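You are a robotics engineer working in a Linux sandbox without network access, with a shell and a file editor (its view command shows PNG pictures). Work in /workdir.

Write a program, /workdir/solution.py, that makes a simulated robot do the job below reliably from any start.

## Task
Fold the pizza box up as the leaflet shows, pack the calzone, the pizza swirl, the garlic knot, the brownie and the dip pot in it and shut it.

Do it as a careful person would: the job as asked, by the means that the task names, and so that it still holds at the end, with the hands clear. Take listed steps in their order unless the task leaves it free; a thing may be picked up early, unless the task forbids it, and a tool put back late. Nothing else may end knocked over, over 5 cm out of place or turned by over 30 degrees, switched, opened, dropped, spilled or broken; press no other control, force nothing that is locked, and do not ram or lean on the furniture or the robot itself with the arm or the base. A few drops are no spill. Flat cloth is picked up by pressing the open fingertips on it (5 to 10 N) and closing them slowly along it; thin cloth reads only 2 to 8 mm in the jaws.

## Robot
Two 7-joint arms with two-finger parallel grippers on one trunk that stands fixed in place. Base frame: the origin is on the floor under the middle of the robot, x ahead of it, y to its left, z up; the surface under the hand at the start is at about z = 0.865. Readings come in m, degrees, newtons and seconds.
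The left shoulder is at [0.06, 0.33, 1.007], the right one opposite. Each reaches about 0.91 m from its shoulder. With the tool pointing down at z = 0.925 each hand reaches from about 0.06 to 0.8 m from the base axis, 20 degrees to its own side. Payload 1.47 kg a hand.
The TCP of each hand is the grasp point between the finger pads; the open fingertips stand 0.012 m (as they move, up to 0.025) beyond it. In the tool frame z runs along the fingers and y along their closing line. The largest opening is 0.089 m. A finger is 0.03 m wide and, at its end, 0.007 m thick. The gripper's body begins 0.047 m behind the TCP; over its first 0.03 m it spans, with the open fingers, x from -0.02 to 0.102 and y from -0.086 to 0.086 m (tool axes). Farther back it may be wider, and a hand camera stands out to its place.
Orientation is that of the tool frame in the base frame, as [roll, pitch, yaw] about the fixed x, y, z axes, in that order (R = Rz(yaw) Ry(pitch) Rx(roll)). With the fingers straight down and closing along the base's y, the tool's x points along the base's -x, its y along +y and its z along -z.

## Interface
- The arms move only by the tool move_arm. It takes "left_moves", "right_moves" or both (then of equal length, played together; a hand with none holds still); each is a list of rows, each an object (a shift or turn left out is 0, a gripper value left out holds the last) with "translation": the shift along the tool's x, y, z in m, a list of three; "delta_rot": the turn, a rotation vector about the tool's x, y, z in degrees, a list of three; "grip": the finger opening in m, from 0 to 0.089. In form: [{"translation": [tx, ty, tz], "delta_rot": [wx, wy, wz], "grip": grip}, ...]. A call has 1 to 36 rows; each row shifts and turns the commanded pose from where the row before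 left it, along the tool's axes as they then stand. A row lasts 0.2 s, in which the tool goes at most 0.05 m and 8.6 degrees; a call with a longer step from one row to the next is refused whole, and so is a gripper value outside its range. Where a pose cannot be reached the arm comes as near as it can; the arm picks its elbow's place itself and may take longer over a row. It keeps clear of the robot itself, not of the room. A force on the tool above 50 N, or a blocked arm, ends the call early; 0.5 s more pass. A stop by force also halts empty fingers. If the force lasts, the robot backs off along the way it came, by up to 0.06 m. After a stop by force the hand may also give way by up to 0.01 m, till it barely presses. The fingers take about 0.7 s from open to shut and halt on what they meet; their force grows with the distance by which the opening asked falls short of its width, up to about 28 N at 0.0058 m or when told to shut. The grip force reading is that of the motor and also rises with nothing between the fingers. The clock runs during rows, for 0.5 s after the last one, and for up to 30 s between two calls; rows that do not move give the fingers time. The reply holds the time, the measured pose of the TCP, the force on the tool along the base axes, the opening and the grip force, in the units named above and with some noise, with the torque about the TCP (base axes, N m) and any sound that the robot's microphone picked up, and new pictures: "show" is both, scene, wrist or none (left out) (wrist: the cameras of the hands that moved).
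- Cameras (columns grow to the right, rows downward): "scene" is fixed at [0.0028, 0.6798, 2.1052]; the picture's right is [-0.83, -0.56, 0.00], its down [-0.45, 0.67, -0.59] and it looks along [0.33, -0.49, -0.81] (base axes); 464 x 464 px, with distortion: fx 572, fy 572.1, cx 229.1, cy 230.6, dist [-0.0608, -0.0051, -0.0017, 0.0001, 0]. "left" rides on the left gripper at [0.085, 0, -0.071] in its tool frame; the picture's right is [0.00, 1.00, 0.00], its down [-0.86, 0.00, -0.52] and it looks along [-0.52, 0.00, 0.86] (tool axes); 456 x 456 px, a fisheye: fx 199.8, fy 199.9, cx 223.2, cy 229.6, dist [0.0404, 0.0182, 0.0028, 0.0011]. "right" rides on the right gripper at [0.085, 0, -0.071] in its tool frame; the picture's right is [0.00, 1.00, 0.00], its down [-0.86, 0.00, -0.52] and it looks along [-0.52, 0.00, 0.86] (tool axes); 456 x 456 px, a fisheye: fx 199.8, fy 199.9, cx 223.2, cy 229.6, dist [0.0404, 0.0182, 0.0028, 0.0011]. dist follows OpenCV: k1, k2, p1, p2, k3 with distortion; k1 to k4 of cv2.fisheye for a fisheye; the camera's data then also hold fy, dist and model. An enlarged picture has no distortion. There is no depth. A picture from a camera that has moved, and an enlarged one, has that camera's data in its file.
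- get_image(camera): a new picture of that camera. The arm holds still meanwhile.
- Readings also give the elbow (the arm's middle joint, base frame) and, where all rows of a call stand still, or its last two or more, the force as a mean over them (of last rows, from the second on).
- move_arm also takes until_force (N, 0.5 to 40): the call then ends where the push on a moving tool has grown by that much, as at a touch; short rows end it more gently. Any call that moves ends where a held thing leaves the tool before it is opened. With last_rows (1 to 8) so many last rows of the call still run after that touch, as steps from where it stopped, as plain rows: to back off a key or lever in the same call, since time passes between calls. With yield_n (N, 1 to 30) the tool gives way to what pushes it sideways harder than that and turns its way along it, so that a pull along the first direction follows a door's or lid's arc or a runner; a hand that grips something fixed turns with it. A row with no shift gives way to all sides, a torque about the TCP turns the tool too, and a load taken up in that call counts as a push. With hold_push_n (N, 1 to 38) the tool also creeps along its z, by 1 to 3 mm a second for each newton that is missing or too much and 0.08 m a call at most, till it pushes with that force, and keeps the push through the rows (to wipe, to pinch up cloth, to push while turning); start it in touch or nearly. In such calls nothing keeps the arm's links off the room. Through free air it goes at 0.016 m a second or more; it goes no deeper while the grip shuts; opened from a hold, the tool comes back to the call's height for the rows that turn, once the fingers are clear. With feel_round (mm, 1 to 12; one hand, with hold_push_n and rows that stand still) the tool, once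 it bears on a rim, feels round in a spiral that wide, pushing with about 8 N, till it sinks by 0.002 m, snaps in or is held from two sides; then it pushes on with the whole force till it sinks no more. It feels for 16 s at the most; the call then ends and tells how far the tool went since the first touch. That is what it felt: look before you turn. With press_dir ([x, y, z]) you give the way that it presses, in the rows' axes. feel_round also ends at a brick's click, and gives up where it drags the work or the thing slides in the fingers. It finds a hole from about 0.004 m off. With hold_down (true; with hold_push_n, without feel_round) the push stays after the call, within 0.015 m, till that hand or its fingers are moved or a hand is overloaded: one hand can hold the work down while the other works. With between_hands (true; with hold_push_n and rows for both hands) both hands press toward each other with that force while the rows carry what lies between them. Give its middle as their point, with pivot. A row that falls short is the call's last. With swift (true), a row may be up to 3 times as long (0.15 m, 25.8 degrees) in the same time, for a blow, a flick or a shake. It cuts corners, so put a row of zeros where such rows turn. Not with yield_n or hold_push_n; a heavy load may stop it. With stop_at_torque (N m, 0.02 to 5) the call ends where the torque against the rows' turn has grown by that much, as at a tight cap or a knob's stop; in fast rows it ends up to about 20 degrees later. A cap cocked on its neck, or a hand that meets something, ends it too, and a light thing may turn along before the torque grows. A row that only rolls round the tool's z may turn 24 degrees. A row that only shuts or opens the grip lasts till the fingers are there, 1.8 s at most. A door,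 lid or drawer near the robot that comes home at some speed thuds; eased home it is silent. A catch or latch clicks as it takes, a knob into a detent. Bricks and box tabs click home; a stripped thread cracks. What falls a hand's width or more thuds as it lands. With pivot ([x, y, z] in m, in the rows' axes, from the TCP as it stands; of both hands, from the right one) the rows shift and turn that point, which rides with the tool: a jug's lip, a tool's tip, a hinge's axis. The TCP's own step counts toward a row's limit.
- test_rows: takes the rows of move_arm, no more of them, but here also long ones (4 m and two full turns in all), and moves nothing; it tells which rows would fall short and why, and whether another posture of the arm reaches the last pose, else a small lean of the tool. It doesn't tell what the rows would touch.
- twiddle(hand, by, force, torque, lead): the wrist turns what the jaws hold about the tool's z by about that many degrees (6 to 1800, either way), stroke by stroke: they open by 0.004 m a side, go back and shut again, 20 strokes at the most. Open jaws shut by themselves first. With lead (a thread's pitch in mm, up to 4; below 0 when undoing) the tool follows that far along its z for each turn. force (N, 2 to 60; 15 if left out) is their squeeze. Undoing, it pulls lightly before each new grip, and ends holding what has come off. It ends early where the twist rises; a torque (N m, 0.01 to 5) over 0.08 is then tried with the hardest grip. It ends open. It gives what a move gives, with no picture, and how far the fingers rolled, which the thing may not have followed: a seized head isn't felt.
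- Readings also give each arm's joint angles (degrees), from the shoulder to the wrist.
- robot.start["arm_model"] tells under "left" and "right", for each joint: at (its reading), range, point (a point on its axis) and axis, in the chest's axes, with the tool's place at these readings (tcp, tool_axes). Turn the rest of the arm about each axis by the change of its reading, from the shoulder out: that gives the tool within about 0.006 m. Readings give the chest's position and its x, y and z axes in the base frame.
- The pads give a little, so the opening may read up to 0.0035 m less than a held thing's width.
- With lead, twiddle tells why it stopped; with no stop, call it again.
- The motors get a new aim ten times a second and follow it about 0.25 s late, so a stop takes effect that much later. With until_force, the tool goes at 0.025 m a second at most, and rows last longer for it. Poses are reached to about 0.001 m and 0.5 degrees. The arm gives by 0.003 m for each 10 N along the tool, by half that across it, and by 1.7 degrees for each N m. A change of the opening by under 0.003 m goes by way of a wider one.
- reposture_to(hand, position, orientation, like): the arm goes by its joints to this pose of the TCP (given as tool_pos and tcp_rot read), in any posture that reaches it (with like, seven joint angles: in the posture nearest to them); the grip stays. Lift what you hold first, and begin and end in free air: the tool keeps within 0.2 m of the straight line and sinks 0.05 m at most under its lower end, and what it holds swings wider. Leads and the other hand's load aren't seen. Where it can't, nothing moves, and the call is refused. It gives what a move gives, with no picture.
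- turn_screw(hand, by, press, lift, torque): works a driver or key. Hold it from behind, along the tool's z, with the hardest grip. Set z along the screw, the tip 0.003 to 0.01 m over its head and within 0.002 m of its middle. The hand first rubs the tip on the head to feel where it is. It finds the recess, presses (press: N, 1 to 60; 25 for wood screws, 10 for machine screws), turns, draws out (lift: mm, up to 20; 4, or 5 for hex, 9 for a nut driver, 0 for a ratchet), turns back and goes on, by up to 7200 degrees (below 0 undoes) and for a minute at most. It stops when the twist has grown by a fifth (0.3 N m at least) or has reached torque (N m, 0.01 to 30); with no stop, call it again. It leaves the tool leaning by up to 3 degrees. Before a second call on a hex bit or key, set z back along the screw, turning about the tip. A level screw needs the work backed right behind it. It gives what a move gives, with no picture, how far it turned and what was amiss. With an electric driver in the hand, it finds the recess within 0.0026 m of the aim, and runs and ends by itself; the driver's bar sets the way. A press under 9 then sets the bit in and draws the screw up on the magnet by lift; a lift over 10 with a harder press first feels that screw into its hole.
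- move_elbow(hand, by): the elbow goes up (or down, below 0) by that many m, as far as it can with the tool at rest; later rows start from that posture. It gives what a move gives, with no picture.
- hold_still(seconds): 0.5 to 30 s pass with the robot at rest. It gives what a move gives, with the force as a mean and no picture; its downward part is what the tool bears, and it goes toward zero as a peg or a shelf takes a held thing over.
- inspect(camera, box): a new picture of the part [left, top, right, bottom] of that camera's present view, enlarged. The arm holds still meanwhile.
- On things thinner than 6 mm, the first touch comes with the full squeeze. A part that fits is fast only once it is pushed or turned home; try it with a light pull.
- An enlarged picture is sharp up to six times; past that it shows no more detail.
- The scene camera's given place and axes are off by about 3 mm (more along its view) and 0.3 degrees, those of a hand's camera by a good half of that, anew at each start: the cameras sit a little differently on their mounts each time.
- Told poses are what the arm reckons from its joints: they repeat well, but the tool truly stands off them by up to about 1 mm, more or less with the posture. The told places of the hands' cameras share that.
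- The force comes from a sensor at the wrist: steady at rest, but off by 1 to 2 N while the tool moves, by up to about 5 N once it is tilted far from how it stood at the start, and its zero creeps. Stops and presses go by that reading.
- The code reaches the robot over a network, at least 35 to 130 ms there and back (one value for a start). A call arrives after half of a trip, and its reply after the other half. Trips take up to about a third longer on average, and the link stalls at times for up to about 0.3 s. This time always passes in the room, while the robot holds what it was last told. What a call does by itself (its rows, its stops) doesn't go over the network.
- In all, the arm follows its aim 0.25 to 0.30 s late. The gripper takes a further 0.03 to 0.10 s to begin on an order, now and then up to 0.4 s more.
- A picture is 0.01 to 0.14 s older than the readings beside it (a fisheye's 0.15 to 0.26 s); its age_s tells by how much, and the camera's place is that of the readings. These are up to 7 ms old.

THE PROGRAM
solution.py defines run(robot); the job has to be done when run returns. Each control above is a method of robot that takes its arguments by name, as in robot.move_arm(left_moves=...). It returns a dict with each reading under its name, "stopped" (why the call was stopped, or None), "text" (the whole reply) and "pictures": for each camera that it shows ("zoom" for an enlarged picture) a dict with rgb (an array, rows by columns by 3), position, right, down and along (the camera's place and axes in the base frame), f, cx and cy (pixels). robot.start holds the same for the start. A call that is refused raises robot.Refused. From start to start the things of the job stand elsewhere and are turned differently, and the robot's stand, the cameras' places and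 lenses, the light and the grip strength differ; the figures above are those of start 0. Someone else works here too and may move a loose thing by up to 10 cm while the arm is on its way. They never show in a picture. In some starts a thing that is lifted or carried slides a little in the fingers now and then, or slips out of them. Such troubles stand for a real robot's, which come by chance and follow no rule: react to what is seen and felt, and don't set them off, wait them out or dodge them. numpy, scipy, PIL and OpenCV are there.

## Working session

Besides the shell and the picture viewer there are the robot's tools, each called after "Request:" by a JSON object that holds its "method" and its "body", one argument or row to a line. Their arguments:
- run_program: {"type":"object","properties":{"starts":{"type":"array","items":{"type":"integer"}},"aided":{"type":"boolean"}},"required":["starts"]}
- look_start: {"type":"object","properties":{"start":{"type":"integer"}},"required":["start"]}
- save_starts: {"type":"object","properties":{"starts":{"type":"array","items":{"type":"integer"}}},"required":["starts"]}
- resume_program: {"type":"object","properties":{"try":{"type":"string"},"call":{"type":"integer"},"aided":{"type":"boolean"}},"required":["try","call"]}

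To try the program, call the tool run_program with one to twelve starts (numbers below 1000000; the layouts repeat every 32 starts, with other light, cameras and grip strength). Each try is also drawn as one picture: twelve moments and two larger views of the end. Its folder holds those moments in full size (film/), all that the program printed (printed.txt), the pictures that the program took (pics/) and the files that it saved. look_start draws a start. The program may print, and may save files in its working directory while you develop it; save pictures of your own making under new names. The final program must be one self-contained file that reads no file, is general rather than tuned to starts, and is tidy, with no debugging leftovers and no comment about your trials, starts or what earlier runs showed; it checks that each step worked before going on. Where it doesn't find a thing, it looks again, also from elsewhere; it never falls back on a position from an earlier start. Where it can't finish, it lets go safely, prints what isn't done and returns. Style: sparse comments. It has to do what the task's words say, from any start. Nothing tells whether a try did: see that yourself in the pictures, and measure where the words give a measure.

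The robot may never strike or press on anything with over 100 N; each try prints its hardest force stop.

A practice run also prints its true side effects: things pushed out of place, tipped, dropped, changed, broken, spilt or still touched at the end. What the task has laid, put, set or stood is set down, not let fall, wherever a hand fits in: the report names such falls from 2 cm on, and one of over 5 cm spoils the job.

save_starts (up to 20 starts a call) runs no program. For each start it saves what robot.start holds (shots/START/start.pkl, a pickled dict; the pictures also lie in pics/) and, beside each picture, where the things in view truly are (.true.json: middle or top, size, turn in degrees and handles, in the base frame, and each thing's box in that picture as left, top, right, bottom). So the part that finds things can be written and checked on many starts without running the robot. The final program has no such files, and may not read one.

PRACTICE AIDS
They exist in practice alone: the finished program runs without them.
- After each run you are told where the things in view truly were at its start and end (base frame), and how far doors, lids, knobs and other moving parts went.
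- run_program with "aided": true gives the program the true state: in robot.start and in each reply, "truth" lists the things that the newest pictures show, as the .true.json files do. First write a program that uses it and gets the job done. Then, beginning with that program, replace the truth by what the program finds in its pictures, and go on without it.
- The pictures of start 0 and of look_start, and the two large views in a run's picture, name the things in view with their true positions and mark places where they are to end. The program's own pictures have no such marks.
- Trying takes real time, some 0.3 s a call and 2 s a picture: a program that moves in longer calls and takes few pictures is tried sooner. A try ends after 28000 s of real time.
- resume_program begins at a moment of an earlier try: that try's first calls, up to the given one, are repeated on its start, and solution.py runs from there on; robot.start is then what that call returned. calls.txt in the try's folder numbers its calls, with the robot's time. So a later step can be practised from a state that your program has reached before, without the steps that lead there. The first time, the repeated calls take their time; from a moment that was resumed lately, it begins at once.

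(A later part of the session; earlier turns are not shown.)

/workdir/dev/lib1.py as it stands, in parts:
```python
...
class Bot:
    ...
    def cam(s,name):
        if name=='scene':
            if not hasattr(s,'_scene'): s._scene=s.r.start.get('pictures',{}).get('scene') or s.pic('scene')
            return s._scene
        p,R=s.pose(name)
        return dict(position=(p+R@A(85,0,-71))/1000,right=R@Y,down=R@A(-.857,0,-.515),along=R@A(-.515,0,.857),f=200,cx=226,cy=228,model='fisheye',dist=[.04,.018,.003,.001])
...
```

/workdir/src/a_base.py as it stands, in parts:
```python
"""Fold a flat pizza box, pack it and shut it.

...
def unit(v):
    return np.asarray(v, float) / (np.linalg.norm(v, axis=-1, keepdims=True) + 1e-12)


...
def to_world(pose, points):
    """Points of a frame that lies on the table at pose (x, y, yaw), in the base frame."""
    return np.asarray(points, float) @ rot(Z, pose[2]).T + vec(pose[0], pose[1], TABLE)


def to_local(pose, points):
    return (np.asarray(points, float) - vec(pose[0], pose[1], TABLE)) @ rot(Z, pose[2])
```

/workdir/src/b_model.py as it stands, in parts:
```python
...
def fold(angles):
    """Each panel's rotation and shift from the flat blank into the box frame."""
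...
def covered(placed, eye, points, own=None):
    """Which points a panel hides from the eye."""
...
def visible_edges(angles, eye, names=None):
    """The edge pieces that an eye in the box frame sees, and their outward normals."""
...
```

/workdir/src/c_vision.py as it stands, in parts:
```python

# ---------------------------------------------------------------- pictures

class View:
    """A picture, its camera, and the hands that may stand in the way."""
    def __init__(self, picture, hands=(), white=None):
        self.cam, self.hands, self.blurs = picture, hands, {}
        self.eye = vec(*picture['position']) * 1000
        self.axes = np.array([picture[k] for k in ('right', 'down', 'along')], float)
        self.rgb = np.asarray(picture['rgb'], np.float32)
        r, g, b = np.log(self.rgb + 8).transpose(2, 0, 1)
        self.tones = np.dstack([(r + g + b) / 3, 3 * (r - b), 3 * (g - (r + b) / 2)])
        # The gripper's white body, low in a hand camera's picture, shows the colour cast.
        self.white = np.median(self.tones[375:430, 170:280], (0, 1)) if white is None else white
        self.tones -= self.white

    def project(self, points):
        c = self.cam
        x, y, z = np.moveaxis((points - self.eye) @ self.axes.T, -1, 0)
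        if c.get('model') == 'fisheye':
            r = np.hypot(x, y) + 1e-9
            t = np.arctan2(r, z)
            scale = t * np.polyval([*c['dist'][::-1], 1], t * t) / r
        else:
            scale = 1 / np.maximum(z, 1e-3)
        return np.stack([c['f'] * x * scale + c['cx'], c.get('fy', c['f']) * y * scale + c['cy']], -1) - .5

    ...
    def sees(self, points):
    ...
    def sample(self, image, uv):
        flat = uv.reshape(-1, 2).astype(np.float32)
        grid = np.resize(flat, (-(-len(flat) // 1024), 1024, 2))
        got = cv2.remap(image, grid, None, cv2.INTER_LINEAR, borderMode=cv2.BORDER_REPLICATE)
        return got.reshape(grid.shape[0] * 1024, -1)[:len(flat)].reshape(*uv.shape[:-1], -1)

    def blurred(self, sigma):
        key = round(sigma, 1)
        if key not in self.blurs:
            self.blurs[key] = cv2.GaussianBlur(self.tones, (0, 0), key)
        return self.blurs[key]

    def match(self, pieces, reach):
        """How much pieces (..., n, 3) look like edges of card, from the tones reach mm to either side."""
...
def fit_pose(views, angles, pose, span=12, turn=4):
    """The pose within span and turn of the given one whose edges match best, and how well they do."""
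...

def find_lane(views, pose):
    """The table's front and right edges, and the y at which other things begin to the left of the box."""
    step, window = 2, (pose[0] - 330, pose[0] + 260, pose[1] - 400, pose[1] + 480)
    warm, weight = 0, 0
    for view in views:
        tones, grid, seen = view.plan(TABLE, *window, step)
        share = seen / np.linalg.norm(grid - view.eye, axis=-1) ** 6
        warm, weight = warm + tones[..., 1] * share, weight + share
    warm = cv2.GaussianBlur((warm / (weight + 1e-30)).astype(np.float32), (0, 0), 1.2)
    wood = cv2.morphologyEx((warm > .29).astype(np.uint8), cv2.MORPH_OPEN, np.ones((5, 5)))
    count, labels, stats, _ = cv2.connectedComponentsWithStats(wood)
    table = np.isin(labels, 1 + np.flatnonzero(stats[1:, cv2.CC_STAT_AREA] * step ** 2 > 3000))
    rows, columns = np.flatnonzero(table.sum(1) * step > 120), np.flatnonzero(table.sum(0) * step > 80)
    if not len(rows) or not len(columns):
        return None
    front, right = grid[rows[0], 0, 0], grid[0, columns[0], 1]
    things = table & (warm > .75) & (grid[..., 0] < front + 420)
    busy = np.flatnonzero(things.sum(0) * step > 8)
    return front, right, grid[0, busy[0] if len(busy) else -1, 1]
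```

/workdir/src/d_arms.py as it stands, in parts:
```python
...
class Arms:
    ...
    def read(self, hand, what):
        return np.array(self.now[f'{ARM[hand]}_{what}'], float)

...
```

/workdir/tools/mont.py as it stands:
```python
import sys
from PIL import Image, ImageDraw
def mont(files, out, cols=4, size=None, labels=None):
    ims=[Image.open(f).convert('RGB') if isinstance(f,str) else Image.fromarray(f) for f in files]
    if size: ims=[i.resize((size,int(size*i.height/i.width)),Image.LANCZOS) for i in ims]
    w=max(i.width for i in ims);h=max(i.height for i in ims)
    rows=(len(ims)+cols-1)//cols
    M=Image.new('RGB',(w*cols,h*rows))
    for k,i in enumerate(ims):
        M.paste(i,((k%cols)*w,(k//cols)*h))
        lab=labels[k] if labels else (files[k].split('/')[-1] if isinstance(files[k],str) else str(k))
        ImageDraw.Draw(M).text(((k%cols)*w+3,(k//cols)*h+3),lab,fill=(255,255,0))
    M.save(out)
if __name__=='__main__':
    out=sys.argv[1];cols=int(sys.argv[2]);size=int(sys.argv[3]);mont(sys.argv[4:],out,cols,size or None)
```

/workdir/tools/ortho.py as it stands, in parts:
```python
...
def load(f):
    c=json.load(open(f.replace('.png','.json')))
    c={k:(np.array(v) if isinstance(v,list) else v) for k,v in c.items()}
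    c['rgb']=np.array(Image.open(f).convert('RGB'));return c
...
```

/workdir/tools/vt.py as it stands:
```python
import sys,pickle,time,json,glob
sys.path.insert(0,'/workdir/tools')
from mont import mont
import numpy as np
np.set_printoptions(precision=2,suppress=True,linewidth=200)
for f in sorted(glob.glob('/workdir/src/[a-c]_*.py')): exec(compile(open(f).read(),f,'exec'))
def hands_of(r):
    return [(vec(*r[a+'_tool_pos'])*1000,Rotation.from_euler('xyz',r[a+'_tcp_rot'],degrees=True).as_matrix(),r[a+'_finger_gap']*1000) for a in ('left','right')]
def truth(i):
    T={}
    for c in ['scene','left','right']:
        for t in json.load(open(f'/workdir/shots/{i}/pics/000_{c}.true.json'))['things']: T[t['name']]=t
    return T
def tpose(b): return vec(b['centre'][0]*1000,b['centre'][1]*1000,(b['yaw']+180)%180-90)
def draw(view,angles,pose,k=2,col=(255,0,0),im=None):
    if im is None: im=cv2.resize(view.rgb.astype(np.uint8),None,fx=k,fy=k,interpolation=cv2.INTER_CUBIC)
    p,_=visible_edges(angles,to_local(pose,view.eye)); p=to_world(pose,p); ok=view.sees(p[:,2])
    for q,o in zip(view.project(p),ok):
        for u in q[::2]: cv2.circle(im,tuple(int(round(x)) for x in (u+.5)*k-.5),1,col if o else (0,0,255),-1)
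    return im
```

```bash
cd /workdir; python3 - <<'E'
s=open('src/c_vision.py').read()
s=s.replace('''        self.eye = vec(*picture['position']) * 1000
        self.axes = np.array([picture[k] for k in ('right', 'down', 'along')], float)
''','''        self.mount(np.zeros(6), np.eye(3))
''')
s=s.replace('''    def project(self, points):''','''    def mount(self, error, tool):
        """Correct the told place of the camera by a shift and a turn, both in the tool's axes."""
        turn = Rotation.from_rotvec(tool @ np.radians(error[3:])).as_matrix()
        self.eye = vec(*self.cam['position']) * 1000 + tool @ error[:3]
        self.axes = np.array([self.cam[k] for k in ('right', 'down', 'along')], float) @ turn.T

    def project(self, points):''')
s=s.replace('''def find_lane(''','''def fit_hinge(views, angles, pose, name, low, high):
    """The angle at which a panel's own edges match best, and how well they do."""
    def score(angle):
        found = []
        for view in views:
            pieces = to_world(pose, visible_edges({**angles, name: angle}, to_local(pose, view.eye), [name])[0])
            pieces = pieces[view.sees(pieces[:, 2])]
            if len(pieces):
                found += list(view.match(pieces, 1))
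        return sum(found) / (len(found) + 3)

    best = max(np.arange(low, high + 1, 2.), key=score)
    best = max(best + np.arange(-1.5, 2, .5), key=score)
    return best, score(best)


def edge_marks(view, pose):
    """Where the flat blank's upper outline really runs in a picture: points, their pixels, and the normals there."""
    pieces, out = visible_edges({}, to_local(pose, view.eye))
    keep = (pieces[:, 2, 2] > 2) & view.sees(to_world(pose, pieces[:, 2]))
    keep &= ~covered(fold({}), vec(0, 0, 900), pieces[:, 2] * (1, 1, 0) + 6 * out)
    pieces, out = pieces[keep], out[keep]
    uv = view.project(to_world(pose, pieces))
    normal = unit(uv[:, -1] - uv[:, 0])[:, ::-1] * (1, -1)
    normal *= np.sign(((view.project(to_world(pose, pieces[:, 2] + out)) - uv[:, 2]) * normal).sum(1))[:, None]
    shifts = np.arange(-3.5, 3.6, .1)
    profile = view.sample(view.blurred(.7), uv[:, None] + shifts[:, None, None] * normal[:, None, None])[..., 0].mean(2)
    drop = profile[:, :-14] - profile[:, 14:]
    clear = drop.max(1) > .04
    return pieces[clear, 2], (uv[:, 2] + shifts[7 + drop.argmax(1), None] * normal)[clear], normal[clear]


def calibrate(shots):
    """Each hand camera's mounting error, from pictures (hand, view, tool axes, rough pose) of the blank at rest."""
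    marks = [edge_marks(view, pose) for _, view, _, pose in shots]
    spread = np.tile([1.6, 1.6, 2.2, .17, .17, .17], 2)

    def misses(x):
        errors, out = {LEFT: x[3:9], RIGHT: x[9:]}, [x[3:] / spread]
        for (hand, view, tool, _), (points, uv, normal) in zip(shots, marks):
            view.mount(errors[hand], tool)
            out.append(((view.project(to_world(x[:3], points)) - uv) * normal).sum(1))
        return np.concatenate(out)

    x = least_squares(misses, np.r_[shots[-1][3], np.zeros(12)], loss='soft_l1', f_scale=.6, x_scale='jac').x
    return x[:3], {LEFT: x[3:9], RIGHT: x[9:]}


def find_lane(''')
open('src/c_vision.py','w').write(s)
E
cat > /tmp/t5.py <<'E'
exec(open('/workdir/tools/vt.py').read())
from collections import defaultdict
res=defaultdict(list);E=[]
for i in range(32):
    s=pickle.load(open(f'/workdir/shots/{i}/start.pkl','rb')); tp=tpose(truth(i)['pizza box']); H=hands_of(s)
    sh=[]
    for h,k in((LEFT,0),(RIGHT,1)):
        v=View(s['pictures'][ARM[h]],H); sh.append((h,v,H[k][1],fit_pose([v],{},tp)[0]))
    p,e=calibrate(sh); E.append([*(p-tp),*e[1],*e[-1]])
    h,v,T,_=sh[1]; v.mount(e[h],T)
    pts,uv,n=edge_marks(v,p); q=v.project(to_world(p,pts))
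    d=((uv-q)*n).sum(1)
    for a,b,nn,u in zip(pts,d,n,q):
        J=np.array([v.project(to_world(p,a+w))-u for w in(X,Y)])@nn
        res[(round(a[0]),round(abs(a[1])))].append(b/np.linalg.norm(J))
print(np.mean(E,0),np.std(E,0),sep='\n')
for k in sorted(res): print(k,len(res[k]),np.round(np.median(res[k]),1),np.round(np.std(res[k]),1),end=' | ')
E
python3 /tmp/t5.py
```

```text
[-0.64 -0.58  0.04  0.38 -0.03 -0.31  0.1   0.05  0.03 -0.38  0.03  0.81  0.02  0.05 -0.01]
[1.34 0.84 0.26 0.74 0.56 1.2  0.1  0.1  0.06 0.74 0.56 1.4  0.05 0.07 0.04]
(-192, 0) 32 -0.5 1.3 | (-192, 24) 63 -0.3 0.9 | (-192, 47) 64 2.3 0.5 | (-192, 71) 63 -0.2 1.0 | (-181, 83) 63 -1.4 0.5 | (-158, 83) 64 0.0 0.4 | (-148, 97) 64 0.2 0.3 | (-148, 114) 64 0.0 0.4 | (-138, 127) 64 0.2 0.4 | (-118, 132) 64 0.0 0.7 | (-98, 132) 64 0.0 0.9 | (-76, 134) 63 -0.2 0.8 | (-50, 134) 62 0.0 0.3 | (-25, 134) 62 0.0 0.9 | (0, 134) 62 0.0 0.2 | (25, 134) 60 -0.2 0.3 | (50, 134) 60 -0.2 0.3 | (76, 134) 57 -0.2 0.5 | (97, 132) 57 0.2 0.9 | (116, 132) 56 0.0 1.1 | (134, 127) 56 -0.2 0.5 | (144, 97) 58 -0.6 0.7 | (144, 114) 58 0.0 0.6 | (160, 108) 56 -3.2 0.5 | (180, 118) 54 -1.6 0.5 | (204, 122) 54 0.0 0.3 | (229, 122) 52 0.0 0.4 | (254, 122) 51 0.0 1.3 | (279, 122) 51 0.0 1.4 | (294, 112) 52 -0.6 0.6 | (302, 92) 55 0.9 0.8 | (322, 74) 58 0.7 0.5 | (342, 68) 59 0.0 0.5 | (352, 11) 62 0.5 0.8 | (352, 33) 62 0.0 0.9 | (352, 55) 61 0.0 0.7 | 
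```

```bash
cd /workdir; cut -c1-190 runs/028_start0/printed.txt | head -50; cut -c1-190 runs/031_start0/printed.txt | head -12;  cut -c1-190 runs/030_start0/printed.txt | tail -14
```

```text
frame [ 454. -167.  865.] 4.0
hold right [ -2.2 -28.    6.6] [-3.2 -2.1 25.6] elbow [0.077, -0.322, 1.304] 
table 0.4
#8 t22 lift l at[  2.5 126.5  40.5] err[2.4 5.5 6.7] F[-2.6 14.7 12.7] g0.0 gf21.5 oF[-1. -6. 29.] Ls56 box2,-2,0 y3 t0
#9 t27 over l at[ 1.9 59.5 27.5] err[ 1.3 -9.7 21.1] F[ 0.1 -5.4 21.3] g0.0 gf21.9 oF[-1. -6. 29.] Ls147 LF-28 LB-27 box2,-2,0 y3 t0
#11 t41 rest l at[ -0.2 124.2  70.1] err[-0.2 -0.9  0. ] F[-0.1  0.1 -0.1] g0.0 gf19.5 oF[-2. -5. 30.] Ls93 LF-37 LB-37 box2,-1,0 y3 t0
frame [ 453. -167.  865.] 3.0
hold left [-1.  28.1  5.9] [ 3.1 -1.2 17. ] elbow [0.1529, 0.24, 1.2749] 
table -0.3
#18 t58 lift r at[   1.3 -128.2   38.1] err[ 1.3 -7.1  5. ] F[ -4.  -13.3   9.3] g0.0 gf21.5 oF[ 1.  5. 28.] Ls90 Rs53 LF-37 LB-37 box0,3,-0 y3 t0
#19 t63 over r at[  4.5 -69.2  21. ] err[ 4.2  0.8 14.7] F[-4.4 -2.1 22.8] g0.0 gf21.8 oF[ 2.  4. 28.] Ls90 Rs147 LF-37 RF-27 LB-37 RB-27 box0,3,-0 y3 t0
#21 t76 rest r at[   0.3 -125.5   70.5] err[ 0.2 -0.4  0.5] F[ 0.1  0.3 -0.1] g0.0 gf22.5 oF[ 1.  3. 28.] Ls90 Rs93 LF-37 RF-37 LB-37 RB-37 box0,3,-0 y3 t0
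frame [ 453. -164.  865.] 3.0
#23 t80 ear r at[122.5 -59.1  14.9] err[ 0.3  0.5 -0.1] F[ 0.6 -0.7 -0.3] g0.0 gf23.5 oF[ 1.  3. 28.] Ls90 Rs92 LF-37 LB-37 RB56 box0,0,-0 y3 t0
#24 t83 ear r at[ 61.  -55.3  11.3] err[-0.1  0.1  0.3] F[0.  0.7 0.1] g0.0 gf22.7 oF[ 1.  3. 28.] Ls90 Rs85 LF-37 LB-37 RB155 box-0,-1,-0 y3 t0
#26 t90 ear back r at[113.6 -41.2  69.8] err[ 0.5  0.3 -0.2] F[-0.1  0.3 -0.3] g0.0 gf22.9 oF[ 1.  3. 28.] Ls90 Rs85 LF-37 LB-37 RB89 box-0,-1,-0 y3 t0
#28 t95 ear r at[-121.4  -59.6   16.1] err[ 0.8 -0.1  1.1] F[-0.6 -1.  -0.5] g0.0 gf22.9 oF[ 0.  3. 28.] Ls90 Rs87 LF-37 RF61 LB-37 box-0,-1,-0 y3 t0
#29 t97 ear r at[-60.4 -55.7  12.3] err[ 0.9 -0.2  1.3] F[-0.8  0.5 -0.4] g0.0 gf23.1 oF[ 1.  3. 28.] Ls90 Rs85 LF-37 RF156 LB-37 box-0,-1,-0 y3 t0
#31 t101 ear back r at[-112.8  -41.7   70.9] err[ 0.5 -0.2  0.9] F[ 0.   0.1 -0.3] g0.0 gf22.7 oF[ 1.  3. 28.] Ls90 Rs85 LF-37 RF86 LB-37 box-0,-1,-0 y3 t0
   snap 32 Ls90 Rs85 LF-37 RF86 LB-37 box-0,-1,-0 y3 t0
frame [ 449. -163.  865.] 3.0
hold right [ 18.  -28.9   6.8] [-0.5  2.1 15.8] elbow [0.092, -0.3211, 1.3028] 
#38 t113 ear l at[122.3  59.   15. ] err[ 0.2 -0.4  0. ] F[ 0.3  0.7 -0.3] g0.0 gf19.7 oF[-0.  2. 16.] Ls90 Rs85 RF86 LB60 RB89 box0,0,-0 y3 t0
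#39 t115 ear l at[61.1 55.  11.7] err[-0.  -0.4  0.7] F[ 0.3 -0.6  0.1] g0.0 gf19.1 oF[-2.  1. 16.] Ls83 Rs85 LF-37 RF86 LB156 RB89 box-1,-1,-0 y4 t0
#41 t122 ear back l at[113.6  41.2  69.2] err[ 0.4 -0.2 -0.8] F[-0.4  0.   0. ] g0.0 gf19.1 oF[-2.  1. 16.] Ls82 Rs85 RF86 LB90 RB89 box-1,-1,-0 y4 t0
#43 t127 ear l at[-122.    60.2   15.7] err[0.4 0.8 0.7] F[-0.9 -0.3  0. ] g0.0 gf20.2 oF[-2.  1. 16.] Rs85 LF56 RF86 LB90 RB89 box-1,-1,-0 y4 t0
#44 t129 ear l at[-61.4  55.5  12.3] err[-0.1  0.2  1.3] F[-0.3 -0.6 -0.2] g0.0 gf19.6 oF[-2.  1. 16.] Ls87 Rs85 LF160 RF86 LB90 RB89 box-1,-1,-0 y4 t0
#46 t134 ear back l at[-113.6   42.2   70.8] err[-0.2  0.8  0.8] F[ 0.2 -0.2 -0.3] g0.0 gf19.7 oF[-2.  1. 16.] Rs85 LF89 RF86 LB90 RB89 box-1,-1,-0 y4 t0
frame [ 448. -164.  865.] 4.0
#49 t138 square l at[-40.1 101.4  37.1] err[-0.  -0.3  1.1] F[0.1 0.8 0.2] g0.0 gf21.4  Ls92 Rs92 LF89 RF86 LB90 RB89 box0,0,1 y4 t0
#49 t138 square r at[ -39.9 -101.8   35.4] err[-0.  -0.2 -0.6] F[ 0.1 -0.6 -0.2] g0.0 gf22.2  Ls92 Rs92 LF89 RF86 LB90 RB89 box0,0,1 y4 t0
#50 t140 squared l at[-39.9 119.4  80.7] err[0.2 0.3 0.7] F[ 0.2 -0.   0.2] g0.0 gf19.6  Ls92 Rs92 LF89 RF86 LB90 RB89 box0,0,0 y4 t0
#50 t140 squared r at[ -40.2 -118.9   79. ] err[-0.3  0.2 -1. ] F[ 0.1  0.2 -0.3] g0.0 gf22.8  Ls92 Rs92 LF89 RF86 LB90 RB89 box0,0,0 y4 t0
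   snap 51 Ls92 Rs92 LF89 RF86 LB90 RB89 box0,0,0 y4 t0
frame [ 448. -164.  865.] 4.0
hold right [ 57.8 -28.3   6.5] [ 1.1  1.8 17. ] elbow [0.128, -0.321, 1.297] 
#55 t149 push l at[-202.7    0.1  -18.8] err[-6.   0.2  1.8] F[-7.7  1.6  0.9] g0.0 gf19.4 oF[ 0.  2. 21.] Rs92 LF89 RF86 LB90 RB89 box0,0,0 y4 t0
#56 t153 46 l at[-169.9   -0.4   50.8] err[-2.3 -0.3  2.7] F[-3.9  0.1  1.5] g0.0 gf19.0 oF[ 1.  1. 20.] Rs90 LF89 RF86 LB90 RB89 fw34 wt13 iw12 box1,-0,0 y4 t0
#57 t155 70 l at[-133.9    0.4   71.2] err[0.1 0.5 2. ] F[-1.9 -0.3  0.9] g0.0 gf19.3 oF[ 1.  1. 20.] Rs90 LF89 RF88 LB90 RB89 fw62 wt9 iw8 box1,-0,0 y4 t0
#58 t157 90 l at[-100.8    0.5   85.4] err[-0.2  0.6  1.4] F[-1.1 -0.4  0. ] g0.0 gf19.4 oF[ 1.  1. 21.] Rs90 LF90 RF90 LB90 RB89 fw88 wt6 iw5 box1,-0,0 y4 t0
   snap 59 Rs90 LF90 RF90 LB90 RB89 fw88 wt6 iw5 box1,-0,0 y4 t0
#60 t158 30 l at[-80.9   0.4  84.5] err[-2.1  0.5  2.3] F[-3.5  0.1  1.4] g0.0 gf19.3 oF[ 1.  1. 20.] Rs90 LF90 RF90 LB90 RB89 fw91 wt18 iw13 box1,-0,0 y4 t0
#61 t160 60 l at[-65.2   0.   72.5] err[-1.1  0.2  3.5] F[-4.  -0.3  2.3] g0.0 gf19.7 oF[ 1.  1. 20.] Rs90 LF90 RF90 LB90 RB89 fw91 wt45 iw13 box1,-0,0 y4 t0
#62 t161 90 l at[-57.8  -0.4  56.6] err[-0.2 -0.2  5.6] F[-3.3  0.3  5.5] g0.0 gf22.3 oF[ 1.  2. 20.] Rs90 LF90 RF90 LB90 RB89 fw90 wt70 iw17 box1,-0,0 y4 t0
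#63 t164 open l at[-71.7   1.   58.8] err[4.  0.9 4.7] F[ 1.4 -0.3  3.1] g44.5 gf1.4 oF[ 1.  1. 20.] Rs90 LF90 RF90 LB90 RB89 fw89 wt73 iw17 box1,-0,0 y4 t0
   snap 64 Rs90 LF90 RF90 LB90 RB89 fw89 wt74 iw17 box1,-0,0 y4 t0
#65 t165 (-54, 43, 44) l at[-74.5   1.   49.3] err[1.3 0.8 3.2] F[0.8 0.7 2.7] g44.5 gf0.5 oF[ 1.  1. 20.] Rs90 LF90 RF89 LB90 RB89 fw86 wt89 iw16 box1,-0,0 y4 t0
   !! 66 stopped in row 4 (left hand): the held thing left the tool; the commanded pose is now the measured one
#66 t167 (-56, 35, 41) l at[-75.6   0.2  43.2] err[0. 0. 0.] F[-0.3  0.   3. ] g40.9 gf0.1 oF[ 1.  1. 20.] Rs90 LF90 RF90 LB90 RB89 fw88 wt97 iw16 box1,-0,0 y4 t0
   !! 67 stopped in row 4 (left hand): the held thing left the tool; the commanded pose is now the measured one
   snap 3 Ls91 Rs90 LB90 RB89 fw89 wt84 iw95 Rw19 box6,-2,-0 y4 t0
frame [ 419. -166.  865.] 4.0
hold left [198.3  29.    5.1] [ 1.3  0.4 12. ] elbow [0.22, 0.1991, 1.2221] 
#7 t321 under r at[ 215.1 -117.3   25.9] err[ 0.  -7.8  3.9] F[-1.2 -7.8  4.5] g0.0 gf21.6 oF[ 1.  2. 20.] Ls91 Rs90 LB90 RB89 Lw88 Rw62 box0,0,1 y4 t0
#8 t325 over r at[214.7 -71.1  18.7] err[-0.3 -3.2  2.4] F[-1.1 -3.6  2.6] g0.0 gf22.0 oF[ 1.  2. 20.] Ls91 Rs90 LB90 RB89 Lw88 Rw148 box0,0,1 y4 t0
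#10 t339 rest r at[ 214.4 -121.1   68.9] err[-0.5  0.3 -1.1] F[ 0.2  0.3 -0.3] g0.0 gf22.7 oF[ 0.  2. 20.] Ls91 Rs90 LB90 RB89 Lw88 Rw88 box0,0,1 y4 t0
   snap 13 Ls91 Rs90 LF90 LB90 RB89 fw89 wt84 iw95 Lw88 box-3,0,1 y4 t0
frame [ 416. -166.  865.] 4.0
hold right [-32.8 -28.    6.8] [-0.4  4.5 19.1] elbow [0.012, -0.3459, 1.3] 
#16 t350 grip l at[221.2  82.2  24.8] err[-0.5  0.   1.5] F[ 0.2 -0.7  0.5] g2.9 gf24.5 oF[-1.  4. 21.] Ls91 Rs90 LF90 RB89 fw89 wt84 iw95 Lw90 box0,0,0 y4 t0
#17 t353 30 l at[193.3  82.7  85.8] err[-0.2  0.5  0.3] F[ 1.1 -0.6 -5.7] g2.9 gf25.2 oF[-2.  4. 22.] Ls91 Rs90 LF90 RB89 fw89 wt84 iw95 lid-10 Lw89 box-1,0,1 y4 t0
#18 t354 60 l at[139.1  83.6 125.5] err[1.1 1.3 0.4] F[ 2.5  0.2 -6. ] g3.2 gf25.3 oF[-3.  4. 23.] Ls91 Rs90 LF90 RB89 fw89 wt84 iw95 lid-11 Lw89 box-1,1,2 y5 t1
#19 t236 rest r at[ 235.1 -122.1   69.1] err[ 0.1 -0.7 -0.9] F[-0.2  0.5 -0.2] g0.0 gf22.2 oF[ 1.  2. 26.] Ls91 Rs90 LB90 RB89 iw95 Rw19 box0,0,1 y4 t0
   !! 20 right hand out of reach, approached as far as the arm can: row 11 (row 11: the arm is stretched; short by 0.004 m and 1.0 degrees)
table 47.6
   !! 22 right hand out of reach, approached as far as the arm can: row 10 (row 10: the arm is stretched; short by 0.003 m and 0.0 degrees)
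#22 t247 lift r at[353.9 -21.9  49.9] err[0. 0. 0.] F[0.2 0.1 0.2] g0.0 gf23.0 oF[ 1.  2. 26.] Ls91 Rs90 LB90 RB89 Rw19 box0,0,1 y4 t0
#23 t251 over r at[295.5 -20.8  10.6] err[ 0.2 -0.8 -0.5] F[0.3 0.2 0.3] g0.0 gf22.7 oF[ 2.  2. 26.] Ls91 Rs90 LB90 RB89 Rw19 box0,0,1 y4 t0
#25 t266 rest r at[348.7 -19.9  71.8] err[-2.7  0.1  0.5] F[ 0.3  0.1 -0.2] g0.0 gf23.5 oF[ 1.  2. 26.] Ls91 Rs90 LB90 RB89 Rw19 box0,0,1 y4 t0
   !! 27 right hand out of reach, approached as far as the arm can: row 1 (row 1: the arm is stretched; short by 0.005 m and 1.0 degrees)
hold right [213.4 -27.4   7. ] [ 3.7 -0.8 19.1] elbow [0.2258, -0.2378, 1.2359] 
table 0.8
#32 t286 lift l at[228.4 121.7  30.8] err[3.5 8.8 3.6] F[-2.9 13.1  6.9] g0.0 gf21.8 oF[ 4. -4. 27.] Ls91 Rs90 LB90 RB89 Lw48 Rw19 box-4,2,1 y3 t0
#33 t291 over l at[225.7  66.3  20.3] err[ 0.6 -1.6  3.5] F[-0.4 -0.2  3.9] g0.0 gf20.6 oF[ 3. -4. 28.] Ls91 Rs90 LB90 RB89 iw95 Lw150 Rw19 box-4,2,1 y3 t0
#35 t304 rest l at[224.4 122.3  68.1] err[-0.5  1.  -1.9] F[-0.5 -0.1 -0.5] g0.0 gf21.2 oF[ 3. -4. 27.] Ls91 Rs90 LB90 RB89 Lw88 Rw19 box-4,2,1 y3 t0
   snap 38 Ls91 Rs90 LF90 RF90 LB90 fw89 wt84 iw95 Rw19 box-9,5,1 y3 t0
```

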